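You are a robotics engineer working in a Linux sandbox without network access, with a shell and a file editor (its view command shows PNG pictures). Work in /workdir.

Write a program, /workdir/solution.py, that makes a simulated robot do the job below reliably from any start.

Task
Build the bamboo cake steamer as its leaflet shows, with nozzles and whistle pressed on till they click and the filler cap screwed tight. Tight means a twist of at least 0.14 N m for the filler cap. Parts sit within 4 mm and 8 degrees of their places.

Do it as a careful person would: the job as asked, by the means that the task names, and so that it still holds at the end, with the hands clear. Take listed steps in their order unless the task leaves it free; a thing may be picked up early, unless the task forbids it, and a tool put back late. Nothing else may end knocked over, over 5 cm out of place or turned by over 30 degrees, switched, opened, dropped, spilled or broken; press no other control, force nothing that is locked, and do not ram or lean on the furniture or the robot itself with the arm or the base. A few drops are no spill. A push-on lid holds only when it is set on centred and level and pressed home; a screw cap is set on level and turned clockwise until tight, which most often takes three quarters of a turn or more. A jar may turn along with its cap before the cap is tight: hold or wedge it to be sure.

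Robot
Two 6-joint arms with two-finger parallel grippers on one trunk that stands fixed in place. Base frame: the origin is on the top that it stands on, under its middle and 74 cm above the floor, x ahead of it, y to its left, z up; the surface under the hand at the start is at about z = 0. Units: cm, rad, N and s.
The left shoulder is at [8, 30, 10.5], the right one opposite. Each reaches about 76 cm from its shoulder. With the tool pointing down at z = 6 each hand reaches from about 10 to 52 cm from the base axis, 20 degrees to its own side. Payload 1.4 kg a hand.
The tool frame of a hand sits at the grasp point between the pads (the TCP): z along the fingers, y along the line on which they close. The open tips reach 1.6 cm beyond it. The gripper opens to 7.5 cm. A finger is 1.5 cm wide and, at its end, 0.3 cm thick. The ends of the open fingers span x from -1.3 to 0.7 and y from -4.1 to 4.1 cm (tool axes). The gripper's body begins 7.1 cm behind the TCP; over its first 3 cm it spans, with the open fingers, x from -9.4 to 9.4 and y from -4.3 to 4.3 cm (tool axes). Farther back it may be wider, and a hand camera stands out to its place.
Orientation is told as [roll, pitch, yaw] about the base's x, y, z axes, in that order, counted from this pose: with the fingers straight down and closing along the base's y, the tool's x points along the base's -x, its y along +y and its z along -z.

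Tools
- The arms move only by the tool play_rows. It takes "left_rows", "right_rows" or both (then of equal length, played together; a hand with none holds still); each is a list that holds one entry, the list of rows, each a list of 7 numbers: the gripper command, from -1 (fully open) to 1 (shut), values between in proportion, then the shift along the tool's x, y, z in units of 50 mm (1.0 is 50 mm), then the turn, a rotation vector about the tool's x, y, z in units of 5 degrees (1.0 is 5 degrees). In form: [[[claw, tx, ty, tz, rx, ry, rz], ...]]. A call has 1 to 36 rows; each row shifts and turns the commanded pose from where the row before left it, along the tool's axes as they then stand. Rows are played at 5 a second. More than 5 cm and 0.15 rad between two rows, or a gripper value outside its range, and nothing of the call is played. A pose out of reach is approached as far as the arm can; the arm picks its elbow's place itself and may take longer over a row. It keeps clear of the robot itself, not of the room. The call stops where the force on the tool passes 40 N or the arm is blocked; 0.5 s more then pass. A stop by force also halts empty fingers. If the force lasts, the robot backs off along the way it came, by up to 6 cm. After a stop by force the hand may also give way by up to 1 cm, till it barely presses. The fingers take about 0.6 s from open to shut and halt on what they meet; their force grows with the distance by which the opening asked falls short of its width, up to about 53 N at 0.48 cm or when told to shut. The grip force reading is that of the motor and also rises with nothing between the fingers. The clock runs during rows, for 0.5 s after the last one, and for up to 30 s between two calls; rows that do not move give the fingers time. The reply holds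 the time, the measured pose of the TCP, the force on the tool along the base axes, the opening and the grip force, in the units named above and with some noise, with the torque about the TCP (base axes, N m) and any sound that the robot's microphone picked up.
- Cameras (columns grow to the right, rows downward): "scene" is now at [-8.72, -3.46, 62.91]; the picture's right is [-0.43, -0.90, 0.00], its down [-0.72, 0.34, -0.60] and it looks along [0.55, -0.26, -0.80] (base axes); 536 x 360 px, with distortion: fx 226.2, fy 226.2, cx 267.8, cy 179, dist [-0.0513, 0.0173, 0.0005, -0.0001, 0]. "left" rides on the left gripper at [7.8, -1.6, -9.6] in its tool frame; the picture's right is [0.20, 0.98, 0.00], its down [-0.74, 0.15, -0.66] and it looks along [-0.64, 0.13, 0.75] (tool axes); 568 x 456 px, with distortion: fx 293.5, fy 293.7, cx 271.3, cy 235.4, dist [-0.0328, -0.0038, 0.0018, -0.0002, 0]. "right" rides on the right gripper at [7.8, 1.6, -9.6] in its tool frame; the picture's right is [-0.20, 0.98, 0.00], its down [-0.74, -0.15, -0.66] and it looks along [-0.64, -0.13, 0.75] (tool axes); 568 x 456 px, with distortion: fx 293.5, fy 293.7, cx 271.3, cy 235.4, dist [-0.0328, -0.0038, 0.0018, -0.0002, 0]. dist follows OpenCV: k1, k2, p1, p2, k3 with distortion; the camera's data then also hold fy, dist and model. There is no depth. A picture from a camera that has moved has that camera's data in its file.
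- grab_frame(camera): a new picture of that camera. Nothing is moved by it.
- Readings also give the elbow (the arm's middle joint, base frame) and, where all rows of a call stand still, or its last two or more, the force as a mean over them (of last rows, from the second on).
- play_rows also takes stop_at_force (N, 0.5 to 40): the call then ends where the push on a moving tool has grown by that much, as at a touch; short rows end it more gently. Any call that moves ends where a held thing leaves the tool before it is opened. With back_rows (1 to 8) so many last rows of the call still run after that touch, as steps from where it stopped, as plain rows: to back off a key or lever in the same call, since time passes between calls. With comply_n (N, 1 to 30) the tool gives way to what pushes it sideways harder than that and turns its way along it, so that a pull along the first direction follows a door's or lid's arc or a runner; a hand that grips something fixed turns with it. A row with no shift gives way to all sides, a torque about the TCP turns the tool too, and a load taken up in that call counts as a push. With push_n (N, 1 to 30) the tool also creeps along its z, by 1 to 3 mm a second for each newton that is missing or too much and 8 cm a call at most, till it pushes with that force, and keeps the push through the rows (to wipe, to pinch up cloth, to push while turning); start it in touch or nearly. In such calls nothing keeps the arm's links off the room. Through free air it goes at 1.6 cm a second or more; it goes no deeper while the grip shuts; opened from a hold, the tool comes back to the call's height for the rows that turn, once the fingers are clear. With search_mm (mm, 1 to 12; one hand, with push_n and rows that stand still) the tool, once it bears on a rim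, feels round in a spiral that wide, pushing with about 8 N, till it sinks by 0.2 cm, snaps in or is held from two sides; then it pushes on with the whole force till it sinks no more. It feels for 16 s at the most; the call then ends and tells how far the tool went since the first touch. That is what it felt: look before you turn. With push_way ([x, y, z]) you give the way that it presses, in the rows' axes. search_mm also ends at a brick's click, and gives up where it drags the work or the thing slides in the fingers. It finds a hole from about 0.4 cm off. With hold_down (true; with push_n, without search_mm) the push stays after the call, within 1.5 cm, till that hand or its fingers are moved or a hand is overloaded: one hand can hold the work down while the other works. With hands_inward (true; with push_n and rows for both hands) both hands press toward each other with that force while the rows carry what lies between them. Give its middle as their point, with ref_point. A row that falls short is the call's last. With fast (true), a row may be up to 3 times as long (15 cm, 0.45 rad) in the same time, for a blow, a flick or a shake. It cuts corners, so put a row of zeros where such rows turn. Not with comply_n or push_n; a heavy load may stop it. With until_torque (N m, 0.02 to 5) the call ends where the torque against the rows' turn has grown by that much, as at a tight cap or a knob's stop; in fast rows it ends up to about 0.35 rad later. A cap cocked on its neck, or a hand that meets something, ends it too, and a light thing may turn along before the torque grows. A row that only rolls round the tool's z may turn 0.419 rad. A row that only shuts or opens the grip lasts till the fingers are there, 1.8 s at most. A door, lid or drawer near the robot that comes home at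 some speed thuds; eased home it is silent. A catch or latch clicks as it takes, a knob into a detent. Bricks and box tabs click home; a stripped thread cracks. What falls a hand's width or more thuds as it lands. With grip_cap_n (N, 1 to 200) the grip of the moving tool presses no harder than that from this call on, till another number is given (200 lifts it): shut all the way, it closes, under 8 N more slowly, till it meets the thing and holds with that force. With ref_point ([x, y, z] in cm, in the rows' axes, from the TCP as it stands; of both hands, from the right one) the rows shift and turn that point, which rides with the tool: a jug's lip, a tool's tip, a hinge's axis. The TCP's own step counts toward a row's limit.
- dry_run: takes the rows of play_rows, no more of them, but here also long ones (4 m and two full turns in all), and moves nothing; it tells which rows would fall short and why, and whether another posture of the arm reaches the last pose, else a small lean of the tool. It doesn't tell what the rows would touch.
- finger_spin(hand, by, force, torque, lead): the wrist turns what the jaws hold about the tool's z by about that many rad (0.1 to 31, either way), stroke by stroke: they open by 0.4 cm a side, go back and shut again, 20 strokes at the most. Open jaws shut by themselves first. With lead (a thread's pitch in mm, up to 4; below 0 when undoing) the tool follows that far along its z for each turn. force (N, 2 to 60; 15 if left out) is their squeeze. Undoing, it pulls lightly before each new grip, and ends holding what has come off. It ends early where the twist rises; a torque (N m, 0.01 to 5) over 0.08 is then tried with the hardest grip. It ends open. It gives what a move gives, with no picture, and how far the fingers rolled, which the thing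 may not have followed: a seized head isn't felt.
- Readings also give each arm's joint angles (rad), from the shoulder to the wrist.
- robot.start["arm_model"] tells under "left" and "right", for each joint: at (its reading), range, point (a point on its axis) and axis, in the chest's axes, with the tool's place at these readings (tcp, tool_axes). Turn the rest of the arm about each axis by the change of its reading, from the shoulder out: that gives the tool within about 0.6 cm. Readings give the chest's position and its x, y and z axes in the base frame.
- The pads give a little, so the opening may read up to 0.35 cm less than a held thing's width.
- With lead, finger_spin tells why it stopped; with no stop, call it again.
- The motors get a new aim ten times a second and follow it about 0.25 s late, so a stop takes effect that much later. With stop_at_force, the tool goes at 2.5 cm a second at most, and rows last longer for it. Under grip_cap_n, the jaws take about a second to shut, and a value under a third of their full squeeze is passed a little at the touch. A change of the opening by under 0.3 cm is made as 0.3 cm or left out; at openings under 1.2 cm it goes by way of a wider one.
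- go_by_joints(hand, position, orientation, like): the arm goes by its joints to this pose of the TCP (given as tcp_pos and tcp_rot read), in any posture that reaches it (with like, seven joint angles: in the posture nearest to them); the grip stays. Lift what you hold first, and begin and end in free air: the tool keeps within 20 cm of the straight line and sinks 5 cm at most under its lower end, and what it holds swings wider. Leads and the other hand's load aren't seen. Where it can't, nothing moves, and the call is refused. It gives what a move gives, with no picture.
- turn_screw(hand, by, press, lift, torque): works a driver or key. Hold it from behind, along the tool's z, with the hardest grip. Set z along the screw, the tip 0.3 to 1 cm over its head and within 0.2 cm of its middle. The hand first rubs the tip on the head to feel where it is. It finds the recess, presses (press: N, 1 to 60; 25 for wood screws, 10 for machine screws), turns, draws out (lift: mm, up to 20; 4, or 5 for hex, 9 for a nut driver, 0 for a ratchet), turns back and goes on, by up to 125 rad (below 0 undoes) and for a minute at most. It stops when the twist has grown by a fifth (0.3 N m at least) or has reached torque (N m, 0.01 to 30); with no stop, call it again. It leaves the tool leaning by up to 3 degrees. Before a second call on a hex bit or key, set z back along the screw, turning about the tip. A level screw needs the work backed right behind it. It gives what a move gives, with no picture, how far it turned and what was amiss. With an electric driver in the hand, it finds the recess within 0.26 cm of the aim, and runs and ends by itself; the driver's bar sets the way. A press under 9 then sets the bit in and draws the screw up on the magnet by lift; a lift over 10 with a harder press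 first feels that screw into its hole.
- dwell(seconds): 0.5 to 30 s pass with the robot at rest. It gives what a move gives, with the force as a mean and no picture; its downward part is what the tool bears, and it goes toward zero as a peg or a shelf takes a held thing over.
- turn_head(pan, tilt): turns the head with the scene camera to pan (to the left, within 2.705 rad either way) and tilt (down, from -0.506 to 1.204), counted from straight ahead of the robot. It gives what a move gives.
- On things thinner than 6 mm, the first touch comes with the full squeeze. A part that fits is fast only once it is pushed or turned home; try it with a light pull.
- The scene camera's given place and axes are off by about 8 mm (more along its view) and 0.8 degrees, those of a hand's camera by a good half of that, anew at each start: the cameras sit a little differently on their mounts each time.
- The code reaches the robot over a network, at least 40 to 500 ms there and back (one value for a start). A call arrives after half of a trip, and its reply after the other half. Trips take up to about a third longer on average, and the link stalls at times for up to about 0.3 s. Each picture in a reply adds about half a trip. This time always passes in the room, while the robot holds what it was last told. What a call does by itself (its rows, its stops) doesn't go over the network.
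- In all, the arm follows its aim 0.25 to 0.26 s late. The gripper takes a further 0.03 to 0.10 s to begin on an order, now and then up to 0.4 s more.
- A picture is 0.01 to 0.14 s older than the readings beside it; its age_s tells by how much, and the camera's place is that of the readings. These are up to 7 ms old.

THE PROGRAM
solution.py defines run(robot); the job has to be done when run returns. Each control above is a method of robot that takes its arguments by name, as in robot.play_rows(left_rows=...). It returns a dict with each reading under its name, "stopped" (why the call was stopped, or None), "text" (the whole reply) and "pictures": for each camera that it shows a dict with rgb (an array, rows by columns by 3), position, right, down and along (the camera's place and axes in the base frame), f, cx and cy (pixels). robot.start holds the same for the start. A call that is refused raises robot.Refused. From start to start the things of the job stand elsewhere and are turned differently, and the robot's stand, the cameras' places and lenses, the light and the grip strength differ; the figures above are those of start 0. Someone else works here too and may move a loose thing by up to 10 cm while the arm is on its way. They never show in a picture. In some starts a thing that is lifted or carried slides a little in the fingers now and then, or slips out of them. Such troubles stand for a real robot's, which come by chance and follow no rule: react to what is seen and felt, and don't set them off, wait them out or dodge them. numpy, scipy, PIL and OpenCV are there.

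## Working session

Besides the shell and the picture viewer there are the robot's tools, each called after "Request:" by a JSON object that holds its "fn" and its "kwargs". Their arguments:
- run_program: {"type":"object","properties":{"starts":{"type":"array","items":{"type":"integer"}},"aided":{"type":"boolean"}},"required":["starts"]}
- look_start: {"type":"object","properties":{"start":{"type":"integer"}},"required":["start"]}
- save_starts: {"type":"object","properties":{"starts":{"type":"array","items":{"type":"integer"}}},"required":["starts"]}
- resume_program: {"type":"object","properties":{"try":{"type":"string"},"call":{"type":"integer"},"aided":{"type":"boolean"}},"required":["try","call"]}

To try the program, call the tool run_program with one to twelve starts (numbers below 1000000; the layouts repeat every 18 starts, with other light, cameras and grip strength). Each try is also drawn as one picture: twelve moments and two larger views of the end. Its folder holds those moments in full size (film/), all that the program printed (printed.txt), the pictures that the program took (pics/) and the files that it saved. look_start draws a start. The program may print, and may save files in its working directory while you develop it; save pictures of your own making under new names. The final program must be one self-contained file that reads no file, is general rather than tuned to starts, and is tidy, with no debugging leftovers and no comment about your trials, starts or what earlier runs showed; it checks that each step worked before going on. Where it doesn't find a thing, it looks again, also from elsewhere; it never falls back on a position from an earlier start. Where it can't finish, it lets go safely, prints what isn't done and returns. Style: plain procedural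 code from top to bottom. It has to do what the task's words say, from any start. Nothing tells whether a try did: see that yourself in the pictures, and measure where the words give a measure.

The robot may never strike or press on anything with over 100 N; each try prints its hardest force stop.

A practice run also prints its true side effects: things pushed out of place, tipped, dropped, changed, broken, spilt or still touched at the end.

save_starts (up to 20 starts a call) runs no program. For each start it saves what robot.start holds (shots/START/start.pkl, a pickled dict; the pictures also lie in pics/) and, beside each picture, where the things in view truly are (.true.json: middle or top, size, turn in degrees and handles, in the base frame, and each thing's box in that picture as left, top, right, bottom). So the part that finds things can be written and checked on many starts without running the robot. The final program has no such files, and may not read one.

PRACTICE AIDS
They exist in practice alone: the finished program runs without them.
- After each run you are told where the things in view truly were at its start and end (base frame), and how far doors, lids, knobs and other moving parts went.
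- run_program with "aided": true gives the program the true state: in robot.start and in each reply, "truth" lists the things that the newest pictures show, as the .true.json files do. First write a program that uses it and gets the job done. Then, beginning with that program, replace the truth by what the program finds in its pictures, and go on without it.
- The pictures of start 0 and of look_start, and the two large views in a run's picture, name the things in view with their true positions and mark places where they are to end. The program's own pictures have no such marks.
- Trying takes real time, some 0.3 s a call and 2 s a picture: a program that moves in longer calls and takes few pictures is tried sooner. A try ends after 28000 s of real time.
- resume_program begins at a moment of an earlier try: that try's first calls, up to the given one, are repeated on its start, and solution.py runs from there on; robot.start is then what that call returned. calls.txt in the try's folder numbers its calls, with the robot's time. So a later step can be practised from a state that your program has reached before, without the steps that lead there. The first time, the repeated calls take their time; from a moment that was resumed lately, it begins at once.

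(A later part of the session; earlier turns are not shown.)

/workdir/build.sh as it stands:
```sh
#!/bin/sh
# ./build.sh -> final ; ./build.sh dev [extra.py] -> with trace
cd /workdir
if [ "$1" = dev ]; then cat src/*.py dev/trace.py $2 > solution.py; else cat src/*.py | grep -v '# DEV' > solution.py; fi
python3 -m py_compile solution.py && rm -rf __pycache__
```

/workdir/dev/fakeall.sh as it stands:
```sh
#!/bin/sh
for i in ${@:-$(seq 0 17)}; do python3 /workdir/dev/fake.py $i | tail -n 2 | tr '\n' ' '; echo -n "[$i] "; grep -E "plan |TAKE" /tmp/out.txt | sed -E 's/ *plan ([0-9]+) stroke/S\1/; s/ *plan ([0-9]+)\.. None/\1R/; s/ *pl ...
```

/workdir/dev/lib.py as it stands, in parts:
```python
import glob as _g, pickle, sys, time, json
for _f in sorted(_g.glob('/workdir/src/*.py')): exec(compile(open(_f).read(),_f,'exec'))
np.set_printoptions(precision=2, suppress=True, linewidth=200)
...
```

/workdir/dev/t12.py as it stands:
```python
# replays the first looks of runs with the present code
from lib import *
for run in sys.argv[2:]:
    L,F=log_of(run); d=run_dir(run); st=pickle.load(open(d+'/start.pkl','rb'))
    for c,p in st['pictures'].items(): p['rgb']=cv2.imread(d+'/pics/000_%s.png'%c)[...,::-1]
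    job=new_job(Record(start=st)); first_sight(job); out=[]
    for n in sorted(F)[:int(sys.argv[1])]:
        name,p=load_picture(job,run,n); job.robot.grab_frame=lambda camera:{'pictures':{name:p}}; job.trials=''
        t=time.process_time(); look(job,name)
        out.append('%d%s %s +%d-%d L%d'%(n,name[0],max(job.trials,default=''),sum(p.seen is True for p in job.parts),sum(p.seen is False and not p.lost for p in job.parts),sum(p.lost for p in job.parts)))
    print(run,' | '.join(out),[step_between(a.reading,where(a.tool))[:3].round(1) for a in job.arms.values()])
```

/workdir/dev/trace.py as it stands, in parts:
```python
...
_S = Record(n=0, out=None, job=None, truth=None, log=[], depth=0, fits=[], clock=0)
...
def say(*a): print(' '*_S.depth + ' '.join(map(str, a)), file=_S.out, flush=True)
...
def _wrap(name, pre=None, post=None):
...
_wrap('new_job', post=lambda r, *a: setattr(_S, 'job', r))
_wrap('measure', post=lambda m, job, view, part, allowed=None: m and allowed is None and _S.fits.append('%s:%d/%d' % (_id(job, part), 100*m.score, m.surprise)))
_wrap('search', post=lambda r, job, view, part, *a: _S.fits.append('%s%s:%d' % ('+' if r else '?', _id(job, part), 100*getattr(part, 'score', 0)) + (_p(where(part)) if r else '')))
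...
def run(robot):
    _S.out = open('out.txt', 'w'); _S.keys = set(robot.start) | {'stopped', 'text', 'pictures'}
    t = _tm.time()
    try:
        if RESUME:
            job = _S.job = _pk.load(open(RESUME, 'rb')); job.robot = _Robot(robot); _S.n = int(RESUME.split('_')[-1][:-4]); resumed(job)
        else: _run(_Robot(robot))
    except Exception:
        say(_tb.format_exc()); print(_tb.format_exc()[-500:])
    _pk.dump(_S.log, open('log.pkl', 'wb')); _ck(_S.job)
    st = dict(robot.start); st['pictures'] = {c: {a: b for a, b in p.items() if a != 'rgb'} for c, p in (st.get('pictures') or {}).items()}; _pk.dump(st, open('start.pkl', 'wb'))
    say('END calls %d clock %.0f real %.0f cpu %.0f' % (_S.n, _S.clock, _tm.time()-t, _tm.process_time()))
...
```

Request:
{"fn": "run_program", "kwargs": {"starts": [36,37,38,40,41,45,47,48,49,50,52,53], "aided": true}}

```text
start 36: the program ran to its end; ended at 46 s after 12 calls; force stops 0; side effects: none; picture: runs/019_start36/film.png
truly, at the start (base frame, cm): steamer boiler middle [36.0, -33.8, 4.0], turned 176.0 degrees; steam deck middle [20.8, 1.5, 2.6], turned -83.0 degrees; sieve cup middle [12.2, -49.2, 1.6], turned -105.0 degrees; bamboo tube middle [34.4, 14.0, 3.5], turned -83.0 degrees; tube stopper middle [40.3, -49.2, 2.0], turned -90.0 degrees; sieve cup middle [32.3, -56.4, 2.0], turned -90.0 degrees; bamboo tube middle [35.3, 6.9, 3.5], turned -83.0 degrees; tube stopper middle [40.3, -56.4, 2.0], turned -90.0 degrees; sieve cup middle [14.3, -62.0, 1.6], turned -72.0 degrees; bamboo tube middle [36.1, -0.3, 3.5], turned -83.0 degrees; tube stopper middle [40.3, -63.6, 2.0], turned -90.0 degrees; sieve cup middle [32.3, -70.8, 2.0], turned -90.0 degrees; bamboo tube middle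 [50.9, -15.2, 3.1], turned 93.0 degrees; tube stopper middle [40.3, -70.8, 2.0], turned -90.0 degrees; push rod middle [48.1, -68.0, 4.5], turned -90.0 degrees; steam nozzle middle [26.2, -47.0, 2.0], turned 55.0 degrees
truly, at the end (base frame, cm): steamer boiler middle [36.0, -33.8, 4.0], turned 176.0 degrees; steam deck middle [20.8, 1.5, 2.6], turned -83.0 degrees; bamboo tube middle [34.4, 14.0, 3.5], turned -83.0 degrees; tube stopper middle [40.3, -49.2, 2.0], turned -90.0 degrees; sieve cup middle [32.3, -56.4, 2.0], turned -90.0 degrees; bamboo tube middle [35.3, 6.9, 3.5], turned -83.0 degrees; tube stopper middle [40.3, -56.4, 2.0], turned -90.0 degrees; sieve cup middle [14.3, -62.0, 1.6], turned -72.0 degrees; bamboo tube middle [36.1, -0.3, 3.5], turned -83.0 degrees; tube stopper middle [40.3, -63.6, 2.0], turned -90.0 degrees; sieve cup middle [32.3, -70.8, 2.0], turned -90.0 degrees; bamboo tube middle [50.9, -15.2, 3.1], turned 93.0 degrees; push rod middle [48.1, -68.0, 4.5], turned -90.0 degrees; steam nozzle middle [26.2, -47.0, 2.0], turned 55.0 degrees; steam nozzle middle [26.6, -54.5, 2.0], turned 108.0 degrees; steam nozzle middle [25.3, -70.8, 2.0], turned 90.0 degrees
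 g
    try: r = f(*a, **k)
             ~^^^^^^^^^
  File "solution.py", line 973, in look
    if name in HANDS and not job.oriented and not recognise(job, view, near):
                                                  ~~~~~~~~~^^^^^^^^^^^^^^^^^
  File "solution.py", line 952, in recognise
    fit = measure(job, view, first, bold=True)
  File "solution.py", line 1753, in g
    if post: post(r, *a, **k)
             ~~~~^^^^^^^^^^^^
TypeError: <lambda>() got an unexpected keyword argument 'bold'

start 37: the program ran to its end; ended at 34 s after 9 calls; force stops 0; side effects: none; picture: runs/019_start37/film.png
truly, at the start (base frame, cm): steamer boiler middle [35.5, 18.1, 4.0], turned -89.0 degrees; steam deck middle [26.0, 49.0, 2.6], turned -88.0 degrees; sieve cup middle [32.3, -4.2, 2.0], turned -90.0 degrees; bamboo tube middle [40.7, 60.2, 3.5], turned -88.0 degrees; tube stopper middle [40.3, -4.2, 2.0], turned -90.0 degrees; sieve cup middle [16.4, -0.4, 1.6], turned -56.0 degrees; bamboo tube middle [40.9, 53.0, 3.5], turned -88.0 degrees; tube stopper middle [40.3, -11.4, 2.0], turned -90.0 degrees; sieve cup middle [25.2, -13.5, 2.0], turned 1.0 degrees; bamboo tube middle [41.1, 45.8, 3.5], turned -88.0 degrees; tube stopper middle [40.3, -18.6, 2.0], turned -90.0 degrees; sieve cup middle [32.3, -25.8, 2.0], turned -90.0 degrees; bamboo tube middle [47.7, 18.4, 3.1], turned 177.0 degrees; tube stopper middle [40.3, -25.8, 2.0], turned -90.0 degrees; push rod middle [48.1, -23.0, 4.5], turned -90.0 degrees; steam nozzle middle [31.8, -14.5, 2.0], turned 20.0 degrees
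truly, at the end (base frame, cm): steamer boiler middle [35.5, 18.1, 4.0], turned -89.0 degrees; steam deck middle [26.0, 49.0, 2.6], turned -88.0 degrees; sieve cup middle [32.3, -4.2, 2.0], turned -90.0 degrees; bamboo tube middle [40.7, 60.2, 3.5], turned -88.0 degrees; tube stopper middle [40.3, -4.2, 2.0], turned -90.0 degrees; sieve cup middle [16.4, -0.4, 1.6], turned -56.0 degrees; bamboo tube middle [40.9, 53.0, 3.5], turned -88.0 degrees; tube stopper middle [40.3, -11.4, 2.0], turned -90.0 degrees; sieve cup middle [25.2, -13.5, 2.0], turned 1.0 degrees; bamboo tube middle [41.1, 45.8, 3.5], turned -88.0 degrees; tube stopper middle [40.3, -18.6, 2.0], turned -90.0 degrees; sieve cup middle [32.3, -25.8, 2.0], turned -90.0 degrees; bamboo tube middle [47.7, 18.4, 3.1], turned 177.0 degrees; tube stopper middle [40.3, -25.8, 2.0], turned -90.0 degrees; push rod middle [48.1, -23.0, 4.5], turned -90.0 degrees; steam nozzle middle [31.8, -14.5, 2.0], turned 20.0 degrees
 g
    try: r = f(*a, **k)
             ~^^^^^^^^^
  File "solution.py", line 973, in look
    if name in HANDS and not job.oriented and not recognise(job, view, near):
                                                  ~~~~~~~~~^^^^^^^^^^^^^^^^^
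  File "solution.py", line 952, in recognise
    fit = measure(job, view, first, bold=True)
  File "solution.py", line 1753, in g
    if post: post(r, *a, **k)
             ~~~~^^^^^^^^^^^^
TypeError: <lambda>() got an unexpected keyword argument 'bold'

start 38: the program ran to its end; ended at 28 s after 6 calls; force stops 0; side effects: none; picture: runs/019_start38/film.png
truly, at the start (base frame, cm): steamer boiler middle [31.4, 12.3, 4.0], turned 80.0 degrees; steam deck middle [27.3, 45.1, 2.6], turned -84.0 degrees; sieve cup middle [29.5, -7.9, 2.0], turned 15.0 degrees; bamboo tube middle [41.2, 57.4, 3.5], turned -84.0 degrees; tube stopper middle [40.3, -9.2, 2.0], turned -90.0 degrees; sieve cup middle [32.3, -16.4, 2.0], turned -90.0 degrees; bamboo tube middle [41.9, 50.2, 3.5], turned -84.0 degrees; tube stopper middle [40.3, -16.4, 2.0], turned -90.0 degrees; sieve cup middle [23.3, -15.0, 2.0], turned -17.0 degrees; bamboo tube middle [42.6, 43.0, 3.5], turned -84.0 degrees; tube stopper middle [40.3, -23.6, 2.0], turned -90.0 degrees; sieve cup middle [32.3, -30.8, 2.0], turned -90.0 degrees; bamboo tube middle [46.0, 10.7, 3.1], turned -104.0 degrees; tube stopper middle [40.3, -30.8, 2.0], turned -90.0 degrees; push rod middle [48.1, -28.0, 4.5], turned -90.0 degrees; steam nozzle middle [14.5, -13.9, 1.6], turned 132.0 degrees
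truly, at the end (base frame, cm): steamer boiler middle [31.4, 12.3, 4.0], turned 80.0 degrees; steam deck middle [27.3, 45.1, 2.6], turned -84.0 degrees; sieve cup middle [29.5, -7.9, 2.0], turned 15.0 degrees; bamboo tube middle [41.2, 57.4, 3.5], turned -84.0 degrees; tube stopper middle [40.3, -9.2, 2.0], turned -90.0 degrees; sieve cup middle [32.3, -16.4, 2.0], turned -90.0 degrees; bamboo tube middle [41.9, 50.2, 3.5], turned -84.0 degrees; tube stopper middle [40.3, -16.4, 2.0], turned -90.0 degrees; sieve cup middle [23.3, -15.0, 2.0], turned -17.0 degrees; bamboo tube middle [42.6, 43.0, 3.5], turned -84.0 degrees; tube stopper middle [40.3, -23.6, 2.0], turned -90.0 degrees; sieve cup middle [32.3, -30.8, 2.0], turned -90.0 degrees; bamboo tube middle [46.0, 10.7, 3.1], turned -104.0 degrees; tube stopper middle [40.3, -30.8, 2.0], turned -90.0 degrees; push rod middle [48.1, -28.0, 4.5], turned -90.0 degrees; steam nozzle middle [14.5, -13.9, 1.6], turned 132.0 degrees
 g
    try: r = f(*a, **k)
             ~^^^^^^^^^
  File "solution.py", line 973, in look
    if name in HANDS and not job.oriented and not recognise(job, view, near):
                                                  ~~~~~~~~~^^^^^^^^^^^^^^^^^
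  File "solution.py", line 952, in recognise
    fit = measure(job, view, first, bold=True)
  File "solution.py", line 1753, in g
    if post: post(r, *a, **k)
             ~~~~^^^^^^^^^^^^
TypeError: <lambda>() got an unexpected keyword argument 'bold'

start 40: the program ran to its end; ended at 33 s after 9 calls; force stops 0; side effects: none; picture: runs/019_start40/film.png
truly, at the start (base frame, cm): steamer boiler middle [32.1, 6.0, 4.0], turned 149.0 degrees; steam deck middle [22.1, 42.8, 2.6], turned -92.0 degrees; sieve cup middle [27.3, -14.2, 2.0], turned -90.0 degrees; bamboo tube middle [37.4, 53.2, 3.5], turned -92.0 degrees; tube stopper middle [35.3, -14.2, 2.0], turned -90.0 degrees; sieve cup middle [9.8, -15.1, 1.6], turned -8.0 degrees; bamboo tube middle [37.2, 46.0, 3.5], turned -92.0 degrees; tube stopper middle [35.3, -21.4, 2.0], turned -90.0 degrees; sieve cup middle [27.6, -27.2, 2.0], turned 82.0 degrees; bamboo tube middle [37.0, 38.8, 3.5], turned -92.0 degrees; tube stopper middle [35.3, -28.6, 2.0], turned -90.0 degrees; sieve cup middle [27.3, -35.8, 2.0], turned -90.0 degrees; bamboo tube middle [40.8, 33.2, 3.5], turned -82.0 degrees; tube stopper middle [35.3, -35.8, 2.0], turned -90.0 degrees; push rod middle [43.1, -33.0, 4.5], turned -90.0 degrees; steam nozzle middle [24.1, -20.8, 2.0], turned 29.0 degrees
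truly, at the end (base frame, cm): steamer boiler middle [32.1, 6.0, 4.0], turned 149.0 degrees; steam deck middle [22.1, 42.8, 2.6], turned -92.0 degrees; sieve cup middle [27.3, -14.2, 2.0], turned -90.0 degrees; bamboo tube middle [37.4, 53.2, 3.5], turned -92.0 degrees; tube stopper middle [35.3, -14.2, 2.0], turned -90.0 degrees; sieve cup middle [9.8, -15.1, 1.6], turned -8.0 degrees; bamboo tube middle [37.2, 46.0, 3.5], turned -92.0 degrees; tube stopper middle [35.3, -21.4, 2.0], turned -90.0 degrees; sieve cup middle [27.6, -27.2, 2.0], turned 82.0 degrees; bamboo tube middle [37.0, 38.8, 3.5], turned -92.0 degrees; tube stopper middle [35.3, -28.6, 2.0], turned -90.0 degrees; sieve cup middle [27.3, -35.8, 2.0], turned -90.0 degrees; bamboo tube middle [40.8, 33.2, 3.5], turned -82.0 degrees; tube stopper middle [35.3, -35.8, 2.0], turned -90.0 degrees; push rod middle [43.1, -33.0, 4.5], turned -90.0 degrees; steam nozzle middle [24.1, -20.8, 2.0], turned 29.0 degrees
 g
    try: r = f(*a, **k)
             ~^^^^^^^^^
  File "solution.py", line 973, in look
    if name in HANDS and not job.oriented and not recognise(job, view, near):
                                                  ~~~~~~~~~^^^^^^^^^^^^^^^^^
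  File "solution.py", line 952, in recognise
    fit = measure(job, view, first, bold=True)
  File "solution.py", line 1753, in g
    if post: post(r, *a, **k)
             ~~~~^^^^^^^^^^^^
TypeError: <lambda>() got an unexpected keyword argument 'bold'

start 41: the program ran to its end; ended at 27 s after 6 calls; force stops 0; side effects: none; picture: runs/019_start41/film.png
truly, at the start (base frame, cm): steamer boiler middle [33.9, 15.9, 4.0], turned -92.0 degrees; steam deck middle [26.6, 48.8, 2.6], turned -83.0 degrees; sieve cup middle [11.9, -7.2, 1.6], turned -101.0 degrees; bamboo tube middle [40.1, 61.5, 3.5], turned -83.0 degrees; tube stopper middle [40.3, -4.2, 2.0], turned -90.0 degrees; sieve cup middle [31.0, -15.7, 2.0], turned 103.0 degrees; bamboo tube middle [41.0, 54.3, 3.5], turned -83.0 degrees; tube stopper middle [40.3, -11.4, 2.0], turned -90.0 degrees; sieve cup middle [17.6, -18.5, 1.6], turned 110.0 degrees; bamboo tube middle [41.9, 47.2, 3.5], turned -83.0 degrees; tube stopper middle [40.3, -18.6, 2.0], turned -90.0 degrees; sieve cup middle [32.3, -25.8, 2.0], turned -90.0 degrees; bamboo tube middle [50.6, 16.0, 3.1], turned 108.0 degrees; tube stopper middle [40.3, -25.8, 2.0], turned -90.0 degrees; push rod middle [48.1, -23.0, 4.5], turned -90.0 degrees; steam nozzle middle [31.9, -8.3, 2.0], turned -79.0 degrees
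truly, at the end (base frame, cm): steamer boiler middle [33.9, 15.9, 4.0], turned -92.0 degrees; steam deck middle [26.6, 48.8, 2.6], turned -83.0 degrees; sieve cup middle [11.9, -7.2, 1.6], turned -101.0 degrees; bamboo tube middle [40.1, 61.5, 3.5], turned -83.0 degrees; tube stopper middle [40.3, -4.2, 2.0], turned -90.0 degrees; sieve cup middle [31.0, -15.7, 2.0], turned 103.0 degrees; bamboo tube middle [41.0, 54.3, 3.5], turned -83.0 degrees; tube stopper middle [40.3, -11.4, 2.0], turned -90.0 degrees; sieve cup middle [17.6, -18.5, 1.6], turned 110.0 degrees; bamboo tube middle [41.9, 47.2, 3.5], turned -83.0 degrees; tube stopper middle [40.3, -18.6, 2.0], turned -90.0 degrees; sieve cup middle [32.3, -25.8, 2.0], turned -90.0 degrees; bamboo tube middle [50.6, 16.0, 3.1], turned 108.0 degrees; tube stopper middle [40.3, -25.8, 2.0], turned -90.0 degrees; push rod middle [48.1, -23.0, 4.5], turned -90.0 degrees; steam nozzle middle [31.9, -8.3, 2.0], turned -79.0 degrees
 g
    try: r = f(*a, **k)
             ~^^^^^^^^^
  File "solution.py", line 973, in look
    if name in HANDS and not job.oriented and not recognise(job, view, near):
                                                  ~~~~~~~~~^^^^^^^^^^^^^^^^^
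  File "solution.py", line 952, in recognise
    fit = measure(job, view, first, bold=True)
  File "solution.py", line 1753, in g
    if post: post(r, *a, **k)
             ~~~~^^^^^^^^^^^^
TypeError: <lambda>() got an unexpected keyword argument 'bold'

start 45: the program ran to its end; ended at 35 s after 9 calls; force stops 0; side effects: none; picture: runs/019_start45/film.png
truly, at the start (base frame, cm): steamer boiler middle [22.3, 2.5, 4.0], turned 31.0 degrees; steam deck middle [24.8, 35.8, 2.6], turned -94.0 degrees; sieve cup middle [12.5, -17.0, 1.6], turned -39.0 degrees; bamboo tube middle [40.6, 45.5, 3.5], turned -94.0 degrees; tube stopper middle [35.3, -19.2, 2.0], turned -90.0 degrees; sieve cup middle [27.3, -26.4, 2.0], turned -90.0 degrees; bamboo tube middle [40.0, 38.3, 3.5], turned -94.0 degrees; tube stopper middle [35.3, -26.4, 2.0], turned -90.0 degrees; sieve cup middle [27.3, -33.6, 2.0], turned -90.0 degrees; bamboo tube middle [39.5, 31.1, 3.5], turned -94.0 degrees; tube stopper middle [35.3, -33.6, 2.0], turned -90.0 degrees; sieve cup middle [27.3, -40.8, 2.0], turned -90.0 degrees; bamboo tube middle [44.5, 13.1, 3.1], turned -125.0 degrees; tube stopper middle [35.3, -40.8, 2.0], turned -90.0 degrees; push rod middle [43.1, -38.0, 4.5], turned -90.0 degrees; steam nozzle middle [24.6, -19.5, 2.0], turned -110.0 degrees
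truly, at the end (base frame, cm): steamer boiler middle [22.3, 2.5, 4.0], turned 31.0 degrees; steam deck middle [24.8, 35.8, 2.6], turned -94.0 degrees; sieve cup middle [12.5, -17.0, 1.6], turned -39.0 degrees; bamboo tube middle [40.6, 45.5, 3.5], turned -94.0 degrees; tube stopper middle [35.3, -19.2, 2.0], turned -90.0 degrees; sieve cup middle [27.3, -26.4, 2.0], turned -90.0 degrees; bamboo tube middle [40.0, 38.3, 3.5], turned -94.0 degrees; tube stopper middle [35.3, -26.4, 2.0], turned -90.0 degrees; sieve cup middle [27.3, -33.6, 2.0], turned -90.0 degrees; bamboo tube middle [39.5, 31.1, 3.5], turned -94.0 degrees; tube stopper middle [35.3, -33.6, 2.0], turned -90.0 degrees; sieve cup middle [27.3, -40.8, 2.0], turned -90.0 degrees; bamboo tube middle [44.5, 13.1, 3.1], turned -125.0 degrees; tube stopper middle [35.3, -40.8, 2.0], turned -90.0 degrees; push rod middle [43.1, -38.0, 4.5], turned -90.0 degrees; steam nozzle middle [24.6, -19.5, 2.0], turned -110.0 degrees
 g
    try: r = f(*a, **k)
             ~^^^^^^^^^
  File "solution.py", line 973, in look
    if name in HANDS and not job.oriented and not recognise(job, view, near):
                                                  ~~~~~~~~~^^^^^^^^^^^^^^^^^
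  File "solution.py", line 952, in recognise
    fit = measure(job, view, first, bold=True)
  File "solution.py", line 1753, in g
    if post: post(r, *a, **k)
             ~~~~^^^^^^^^^^^^
TypeError: <lambda>() got an unexpected keyword argument 'bold'

start 47: the program ran to its end; ended at 27 s after 6 calls; force stops 0; side effects: none; picture: runs/019_start47/film.png
truly, at the start (base frame, cm): steamer boiler middle [36.5, 12.4, 4.0], turned 169.0 degrees; steam deck middle [27.8, 46.9, 2.6], turned -89.0 degrees; sieve cup middle [32.3, -9.2, 2.0], turned -90.0 degrees; bamboo tube middle [42.7, 57.9, 3.5], turned -89.0 degrees; tube stopper middle [40.3, -9.2, 2.0], turned -90.0 degrees; sieve cup middle [32.3, -16.4, 2.0], turned -90.0 degrees; bamboo tube middle [42.8, 50.7, 3.5], turned -89.0 degrees; tube stopper middle [40.3, -16.4, 2.0], turned -90.0 degrees; sieve cup middle [10.0, -9.2, 1.6], turned -135.0 degrees; bamboo tube middle [42.9, 43.5, 3.5], turned -89.0 degrees; tube stopper middle [40.3, -23.6, 2.0], turned -90.0 degrees; sieve cup middle [32.3, -30.8, 2.0], turned -90.0 degrees; bamboo tube middle [55.5, 37.3, 3.1], turned -23.0 degrees; tube stopper middle [40.3, -30.8, 2.0], turned -90.0 degrees; push rod middle [48.1, -28.0, 4.5], turned -90.0 degrees; steam nozzle middle [23.8, -7.2, 2.0], turned 165.0 degrees
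truly, at the end (base frame, cm): steamer boiler middle [36.5, 12.4, 4.0], turned 169.0 degrees; steam deck middle [27.8, 46.9, 2.6], turned -89.0 degrees; sieve cup middle [32.3, -9.2, 2.0], turned -90.0 degrees; bamboo tube middle [42.7, 57.9, 3.5], turned -89.0 degrees; tube stopper middle [40.3, -9.2, 2.0], turned -90.0 degrees; sieve cup middle [32.3, -16.4, 2.0], turned -90.0 degrees; bamboo tube middle [42.8, 50.7, 3.5], turned -89.0 degrees; tube stopper middle [40.3, -16.4, 2.0], turned -90.0 degrees; sieve cup middle [10.0, -9.2, 1.6], turned -135.0 degrees; bamboo tube middle [42.9, 43.5, 3.5], turned -89.0 degrees; tube stopper middle [40.3, -23.6, 2.0], turned -90.0 degrees; sieve cup middle [32.3, -30.8, 2.0], turned -90.0 degrees; bamboo tube middle [55.5, 37.3, 3.1], turned -23.0 degrees; tube stopper middle [40.3, -30.8, 2.0], turned -90.0 degrees; push rod middle [48.1, -28.0, 4.5], turned -90.0 degrees; steam nozzle middle [23.8, -7.2, 2.0], turned 165.0 degrees
 g
    try: r = f(*a, **k)
             ~^^^^^^^^^
  File "solution.py", line 973, in look
    if name in HANDS and not job.oriented and not recognise(job, view, near):
                                                  ~~~~~~~~~^^^^^^^^^^^^^^^^^
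  File "solution.py", line 952, in recognise
    fit = measure(job, view, first, bold=True)
  File "solution.py", line 1753, in g
    if post: post(r, *a, **k)
             ~~~~^^^^^^^^^^^^
TypeError: <lambda>() got an unexpected keyword argument 'bold'

start 48: the program ran to its end; ended at 27 s after 6 calls; force stops 0; side effects: none; picture: runs/019_start48/film.png
truly, at the start (base frame, cm): steamer boiler middle [28.1, 11.5, 4.0], turned 24.0 degrees; steam deck middle [28.7, 46.1, 2.6], turned -93.0 degrees; sieve cup middle [23.2, -25.7, 2.0], turned -94.0 degrees; bamboo tube middle [44.2, 56.1, 3.5], turned -93.0 degrees; tube stopper middle [40.3, -9.2, 2.0], turned -90.0 degrees; sieve cup middle [32.3, -16.4, 2.0], turned -90.0 degrees; bamboo tube middle [43.9, 48.9, 3.5], turned -93.0 degrees; tube stopper middle [40.3, -16.4, 2.0], turned -90.0 degrees; sieve cup middle [30.1, -24.0, 2.0], turned -76.0 degrees; bamboo tube middle [43.5, 41.7, 3.5], turned -93.0 degrees; tube stopper middle [40.3, -23.6, 2.0], turned -90.0 degrees; sieve cup middle [32.3, -30.8, 2.0], turned -90.0 degrees; bamboo tube middle [48.2, 4.8, 3.1], turned 46.0 degrees; tube stopper middle [40.3, -30.8, 2.0], turned -90.0 degrees; push rod middle [48.1, -28.0, 4.5], turned -90.0 degrees; steam nozzle middle [21.7, -15.7, 2.0], turned 157.0 degrees
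truly, at the end (base frame, cm): steamer boiler middle [28.1, 11.5, 4.0], turned 24.0 degrees; steam deck middle [28.7, 46.1, 2.6], turned -93.0 degrees; sieve cup middle [23.2, -25.7, 2.0], turned -94.0 degrees; bamboo tube middle [44.2, 56.1, 3.5], turned -93.0 degrees; tube stopper middle [40.3, -9.2, 2.0], turned -90.0 degrees; sieve cup middle [32.3, -16.4, 2.0], turned -90.0 degrees; bamboo tube middle [43.9, 48.9, 3.5], turned -93.0 degrees; tube stopper middle [40.3, -16.4, 2.0], turned -90.0 degrees; sieve cup middle [30.1, -24.0, 2.0], turned -76.0 degrees; bamboo tube middle [43.5, 41.7, 3.5], turned -93.0 degrees; tube stopper middle [40.3, -23.6, 2.0], turned -90.0 degrees; sieve cup middle [32.3, -30.8, 2.0], turned -90.0 degrees; bamboo tube middle [48.2, 4.8, 3.1], turned 46.0 degrees; tube stopper middle [40.3, -30.8, 2.0], turned -90.0 degrees; push rod middle [48.1, -28.0, 4.5], turned -90.0 degrees; steam nozzle middle [21.7, -15.7, 2.0], turned 157.0 degrees
 g
    try: r = f(*a, **k)
             ~^^^^^^^^^
  File "solution.py", line 973, in look
    if name in HANDS and not job.oriented and not recognise(job, view, near):
                                                  ~~~~~~~~~^^^^^^^^^^^^^^^^^
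  File "solution.py", line 952, in recognise
    fit = measure(job, view, first, bold=True)
  File "solution.py", line 1753, in g
    if post: post(r, *a, **k)
             ~~~~^^^^^^^^^^^^
TypeError: <lambda>() got an unexpected keyword argument 'bold'

start 49: the program ran to its end; ended at 27 s after 6 calls; force stops 0; side effects: none; picture: runs/019_start49/film.png
truly, at the start (base frame, cm): steamer boiler middle [28.6, 12.1, 4.0], turned 4.0 degrees; steam deck middle [28.0, 44.7, 2.6], turned -98.0 degrees; sieve cup middle [32.3, -9.2, 2.0], turned -90.0 degrees; bamboo tube middle [44.4, 53.3, 3.5], turned -98.0 degrees; tube stopper middle [40.3, -9.2, 2.0], turned -90.0 degrees; sieve cup middle [25.5, -8.9, 2.0], turned -8.0 degrees; bamboo tube middle [43.4, 46.2, 3.5], turned -98.0 degrees; tube stopper middle [40.3, -16.4, 2.0], turned -90.0 degrees; sieve cup middle [17.7, -20.1, 1.6], turned 0.0 degrees; bamboo tube middle [42.4, 39.0, 3.5], turned -98.0 degrees; tube stopper middle [40.3, -23.6, 2.0], turned -90.0 degrees; sieve cup middle [32.3, -30.8, 2.0], turned -90.0 degrees; bamboo tube middle [48.4, 23.0, 3.1], turned -165.0 degrees; tube stopper middle [40.3, -30.8, 2.0], turned -90.0 degrees; push rod middle [48.1, -28.0, 4.5], turned -90.0 degrees; steam nozzle middle [4.9, -12.0, 1.6], turned -145.0 degrees
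truly, at the end (base frame, cm): steamer boiler middle [28.6, 12.1, 4.0], turned 4.0 degrees; steam deck middle [28.0, 44.7, 2.6], turned -98.0 degrees; sieve cup middle [32.3, -9.2, 2.0], turned -90.0 degrees; bamboo tube middle [44.4, 53.3, 3.5], turned -98.0 degrees; tube stopper middle [40.3, -9.2, 2.0], turned -90.0 degrees; sieve cup middle [25.5, -8.9, 2.0], turned -8.0 degrees; bamboo tube middle [43.4, 46.2, 3.5], turned -98.0 degrees; tube stopper middle [40.3, -16.4, 2.0], turned -90.0 degrees; sieve cup middle [17.7, -20.1, 1.6], turned 0.0 degrees; bamboo tube middle [42.4, 39.0, 3.5], turned -98.0 degrees; tube stopper middle [40.3, -23.6, 2.0], turned -90.0 degrees; sieve cup middle [32.3, -30.8, 2.0], turned -90.0 degrees; bamboo tube middle [48.4, 23.0, 3.1], turned -165.0 degrees; tube stopper middle [40.3, -30.8, 2.0], turned -90.0 degrees; push rod middle [48.1, -28.0, 4.5], turned -90.0 degrees; steam nozzle middle [4.9, -12.0, 1.6], turned -145.0 degrees
 g
    try: r = f(*a, **k)
             ~^^^^^^^^^
  File "solution.py", line 973, in look
    if name in HANDS and not job.oriented and not recognise(job, view, near):
                                                  ~~~~~~~~~^^^^^^^^^^^^^^^^^
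  File "solution.py", line 952, in recognise
    fit = measure(job, view, first, bold=True)
  File "solution.py", line 1753, in g
    if post: post(r, *a, **k)
             ~~~~^^^^^^^^^^^^
TypeError: <lambda>() got an unexpected keyword argument 'bold'

start 50: the program ran to its end; ended at 26 s after 6 calls; force stops 0; side effects: none; picture: runs/019_start50/film.png
truly, at the start (base frame, cm): steamer boiler middle [23.3, 16.9, 4.0], turned 84.0 degrees; steam deck middle [21.4, 51.0, 2.6], turned -84.0 degrees; sieve cup middle [19.2, -17.6, 2.0], turned -155.0 degrees; bamboo tube middle [35.2, 63.3, 3.5], turned -84.0 degrees; tube stopper middle [35.3, -4.2, 2.0], turned -90.0 degrees; sieve cup middle [27.3, -11.4, 2.0], turned -90.0 degrees; tube stopper middle [35.3, -11.4, 2.0], turned -90.0 degrees; sieve cup middle [26.6, -18.0, 2.0], turned 76.0 degrees; bamboo tube middle [36.7, 49.0, 3.5], turned -84.0 degrees; tube stopper middle [35.3, -18.6, 2.0], turned -90.0 degrees; sieve cup middle [27.3, -25.8, 2.0], turned -90.0 degrees; bamboo tube middle [41.7, 20.1, 3.1], turned -91.0 degrees; tube stopper middle [35.3, -25.8, 2.0], turned -90.0 degrees; push rod middle [43.1, -23.0, 4.5], turned -90.0 degrees; steam nozzle middle [25.7, -4.9, 2.0], turned -117.0 degrees; steam nozzle middle [10.0, -8.9, 1.6], turned -137.0 degrees
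truly, at the end (base frame, cm): steamer boiler middle [23.3, 16.9, 4.0], turned 84.0 degrees; steam deck middle [21.4, 51.0, 2.6], turned -84.0 degrees; sieve cup middle [19.2, -17.6, 2.0], turned -155.0 degrees; bamboo tube middle [35.2, 63.3, 3.5], turned -84.0 degrees; tube stopper middle [35.3, -4.2, 2.0], turned -90.0 degrees; sieve cup middle [27.3, -11.4, 2.0], turned -90.0 degrees; bamboo tube middle [36.0, 56.2, 3.5], turned -84.0 degrees; tube stopper middle [35.3, -11.4, 2.0], turned -90.0 degrees; sieve cup middle [26.6, -18.0, 2.0], turned 76.0 degrees; bamboo tube middle [36.7, 49.0, 3.5], turned -84.0 degrees; tube stopper middle [35.3, -18.6, 2.0], turned -90.0 degrees; sieve cup middle [27.3, -25.8, 2.0], turned -90.0 degrees; bamboo tube middle [41.7, 20.1, 3.1], turned -91.0 degrees; tube stopper middle [35.3, -25.8, 2.0], turned -90.0 degrees; push rod middle [43.1, -23.0, 4.5], turned -90.0 degrees; steam nozzle middle [25.7, -4.9, 2.0], turned -117.0 degrees
 g
    try: r = f(*a, **k)
             ~^^^^^^^^^
  File "solution.py", line 973, in look
    if name in HANDS and not job.oriented and not recognise(job, view, near):
                                                  ~~~~~~~~~^^^^^^^^^^^^^^^^^
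  File "solution.py", line 952, in recognise
    fit = measure(job, view, first, bold=True)
  File "solution.py", line 1753, in g
    if post: post(r, *a, **k)
             ~~~~^^^^^^^^^^^^
TypeError: <lambda>() got an unexpected keyword argument 'bold'

start 52: the program ran to its end; ended at 36 s after 9 calls; force stops 0; side effects: none; picture: runs/019_start52/film.png
truly, at the start (base frame, cm): steamer boiler middle [30.1, 17.3, 4.0], turned -91.0 degrees; steam deck middle [16.4, 52.0, 2.6], turned -90.0 degrees; sieve cup middle [9.7, -1.4, 1.6], turned -84.0 degrees; bamboo tube middle [31.4, 62.8, 3.5], turned -90.0 degrees; tube stopper middle [35.3, -4.2, 2.0], turned -90.0 degrees; sieve cup middle [19.9, -10.6, 2.0], turned -118.0 degrees; bamboo tube middle [31.4, 55.6, 3.5], turned -90.0 degrees; tube stopper middle [35.3, -11.4, 2.0], turned -90.0 degrees; sieve cup middle [23.9, -18.0, 2.0], turned -177.0 degrees; bamboo tube middle [31.4, 48.4, 3.5], turned -90.0 degrees; tube stopper middle [35.3, -18.6, 2.0], turned -90.0 degrees; sieve cup middle [27.3, -25.8, 2.0], turned -90.0 degrees; bamboo tube middle [44.6, 21.0, 3.1], turned -85.0 degrees; tube stopper middle [35.3, -25.8, 2.0], turned -90.0 degrees; push rod middle [43.1, -23.0, 4.5], turned -90.0 degrees; steam nozzle middle [7.7, -8.3, 1.6], turned -136.0 degrees
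truly, at the end (base frame, cm): steamer boiler middle [30.1, 17.3, 4.0], turned -91.0 degrees; steam deck middle [16.4, 52.0, 2.6], turned -90.0 degrees; sieve cup middle [9.7, -1.4, 1.6], turned -84.0 degrees; bamboo tube middle [31.4, 62.8, 3.5], turned -90.0 degrees; tube stopper middle [35.3, -4.2, 2.0], turned -90.0 degrees; sieve cup middle [19.9, -10.6, 2.0], turned -118.0 degrees; bamboo tube middle [31.4, 55.6, 3.5], turned -90.0 degrees; tube stopper middle [35.3, -11.4, 2.0], turned -90.0 degrees; sieve cup middle [23.9, -18.0, 2.0], turned -177.0 degrees; bamboo tube middle [31.4, 48.4, 3.5], turned -90.0 degrees; tube stopper middle [35.3, -18.6, 2.0], turned -90.0 degrees; sieve cup middle [27.3, -25.8, 2.0], turned -90.0 degrees; bamboo tube middle [44.6, 21.0, 3.1], turned -85.0 degrees; tube stopper middle [35.3, -25.8, 2.0], turned -90.0 degrees; push rod middle [43.1, -23.0, 4.5], turned -90.0 degrees; steam nozzle middle [7.7, -8.3, 1.6], turned -136.0 degrees
 g
    try: r = f(*a, **k)
             ~^^^^^^^^^
  File "solution.py", line 973, in look
    if name in HANDS and not job.oriented and not recognise(job, view, near):
                                                  ~~~~~~~~~^^^^^^^^^^^^^^^^^
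  File "solution.py", line 952, in recognise
    fit = measure(job, view, first, bold=True)
  File "solution.py", line 1753, in g
    if post: post(r, *a, **k)
             ~~~~^^^^^^^^^^^^
TypeError: <lambda>() got an unexpected keyword argument 'bold'

start 53: the program ran to its end; ended at 28 s after 6 calls; force stops 0; side effects: none; picture: runs/019_start53/film.png
truly, at the start (base frame, cm): steamer boiler middle [37.0, 17.7, 4.0], turned 172.0 degrees; steam deck middle [28.1, 45.6, 2.6], turned -94.0 degrees; sieve cup middle [9.5, -6.2, 1.6], turned 23.0 degrees; bamboo tube middle [43.9, 55.3, 3.5], turned -94.0 degrees; tube stopper middle [40.3, -9.2, 2.0], turned -90.0 degrees; sieve cup middle [32.3, -16.4, 2.0], turned -90.0 degrees; bamboo tube middle [43.3, 48.1, 3.5], turned -94.0 degrees; tube stopper middle [40.3, -16.4, 2.0], turned -90.0 degrees; sieve cup middle [17.2, -14.2, 1.6], turned -110.0 degrees; bamboo tube middle [42.8, 40.9, 3.5], turned -94.0 degrees; tube stopper middle [40.3, -23.6, 2.0], turned -90.0 degrees; sieve cup middle [32.3, -30.8, 2.0], turned -90.0 degrees; bamboo tube middle [50.9, -1.0, 3.1], turned -7.0 degrees; tube stopper middle [40.3, -30.8, 2.0], turned -90.0 degrees; push rod middle [48.1, -28.0, 4.5], turned -90.0 degrees; steam nozzle middle [26.8, -11.1, 2.0], turned -92.0 degrees
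truly, at the end (base frame, cm): steamer boiler middle [37.0, 17.7, 4.0], turned 172.0 degrees; steam deck middle [28.1, 45.6, 2.6], turned -94.0 degrees; sieve cup middle [9.5, -6.2, 1.6], turned 23.0 degrees; bamboo tube middle [43.9, 55.3, 3.5], turned -94.0 degrees; tube stopper middle [40.3, -9.2, 2.0], turned -90.0 degrees; sieve cup middle [32.3, -16.4, 2.0], turned -90.0 degrees; bamboo tube middle [43.3, 48.1, 3.5], turned -94.0 degrees; tube stopper middle [40.3, -16.4, 2.0], turned -90.0 degrees; sieve cup middle [17.2, -14.2, 1.6], turned -110.0 degrees; bamboo tube middle [42.8, 40.9, 3.5], turned -94.0 degrees; tube stopper middle [40.3, -23.6, 2.0], turned -90.0 degrees; sieve cup middle [32.3, -30.8, 2.0], turned -90.0 degrees; bamboo tube middle [50.9, -1.0, 3.1], turned -7.0 degrees; tube stopper middle [40.3, -30.8, 2.0], turned -90.0 degrees; push rod middle [48.1, -28.0, 4.5], turned -90.0 degrees; steam nozzle middle [26.8, -11.1, 2.0], turned -92.0 degrees
 g
    try: r = f(*a, **k)
             ~^^^^^^^^^
  File "solution.py", line 973, in look
    if name in HANDS and not job.oriented and not recognise(job, view, near):
                                                  ~~~~~~~~~^^^^^^^^^^^^^^^^^
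  File "solution.py", line 952, in recognise
    fit = measure(job, view, first, bold=True)
  File "solution.py", line 1753, in g
    if post: post(r, *a, **k)
             ~~~~^^^^^^^^^^^^
TypeError: <lambda>() got an unexpected keyword argument 'bold'
```

```bash
cd /workdir && rm -rf runs/019_* && sed -i "s/part, allowed=None: m and allowed is None and _S.fits/part, allowed=None, **k: m and allowed is None and (job.oriented or view.name == 'scene') and _S.fits/; s/print(_tb.format_exc()\[-500:\])/print('CRASH', _tb.format_exc()[-90:])/" dev/trace.py && cat >> dev/trace.py <<'E'
_wrap('recognise', post=lambda r, job, *a: _S.fits.append('rec%s' % job.trials))
_wrap('works', post=lambda r, action, job: r or say('FAILED', action.__name__))
_wrap('next_step'); _wrap('stand_back')
E
sed -i "s#^for _f in sorted(_g.glob('/workdir/src/\*.py')): exec(compile(open(_f).read(),_f,'exec'))#import os\nfor _f in ['/workdir/solution.py'] if os.environ.get('BUILT') else sorted(_g.glob('/workdir/src/*.py')): exec(compile(open(_f).read(),_f,'exec'))\nif '_S' in globals(): os.chdir('/tmp'); _S.out=open('/tmp/out2.txt','w')#" dev/lib.py && cat > dev/pre.sh <<'E'
#!/bin/sh
# preflight of the built solution.py
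cd /workdir/dev && BUILT=1 python3 t12.py 8 014_start24 2>&1 | tail -n 4 | cut -c1-250; grep -q "DEV TRACE" ../solution.py && ./fakeall.sh ${1:-2} 2>&1 | tail -n 4 | cut -c1-200
E
chmod +x dev/pre.sh; ./build.sh dev && dev/pre.sh
```

```text
014_start24 4s  +21-0 L0 | 6l 2.9 +3-0 L0 | 8l 4.0 +4-0 L0 | 10l 0.9 +3-0 L0 | 12l 2.0 +3-0 L0 | 14l 2.0 +3-0 L0 | 17r 0 +0-0 L0 | 19r 0 +0-0 L0 [array([-0.9,  0.4, -0.7]), array([0., 0., 0.])]
The steamer is built. [2] 7:lde 1:rwh 9:lca S244:lno 4:lno 5:rno 4:rno 1:rro 0:rcu 0:rcu 1:lcu 0:lcu 0:ltu 0:ltu 0:ltu 1:ltu 0:lst 1:rst 2:rst 3:lst 
```

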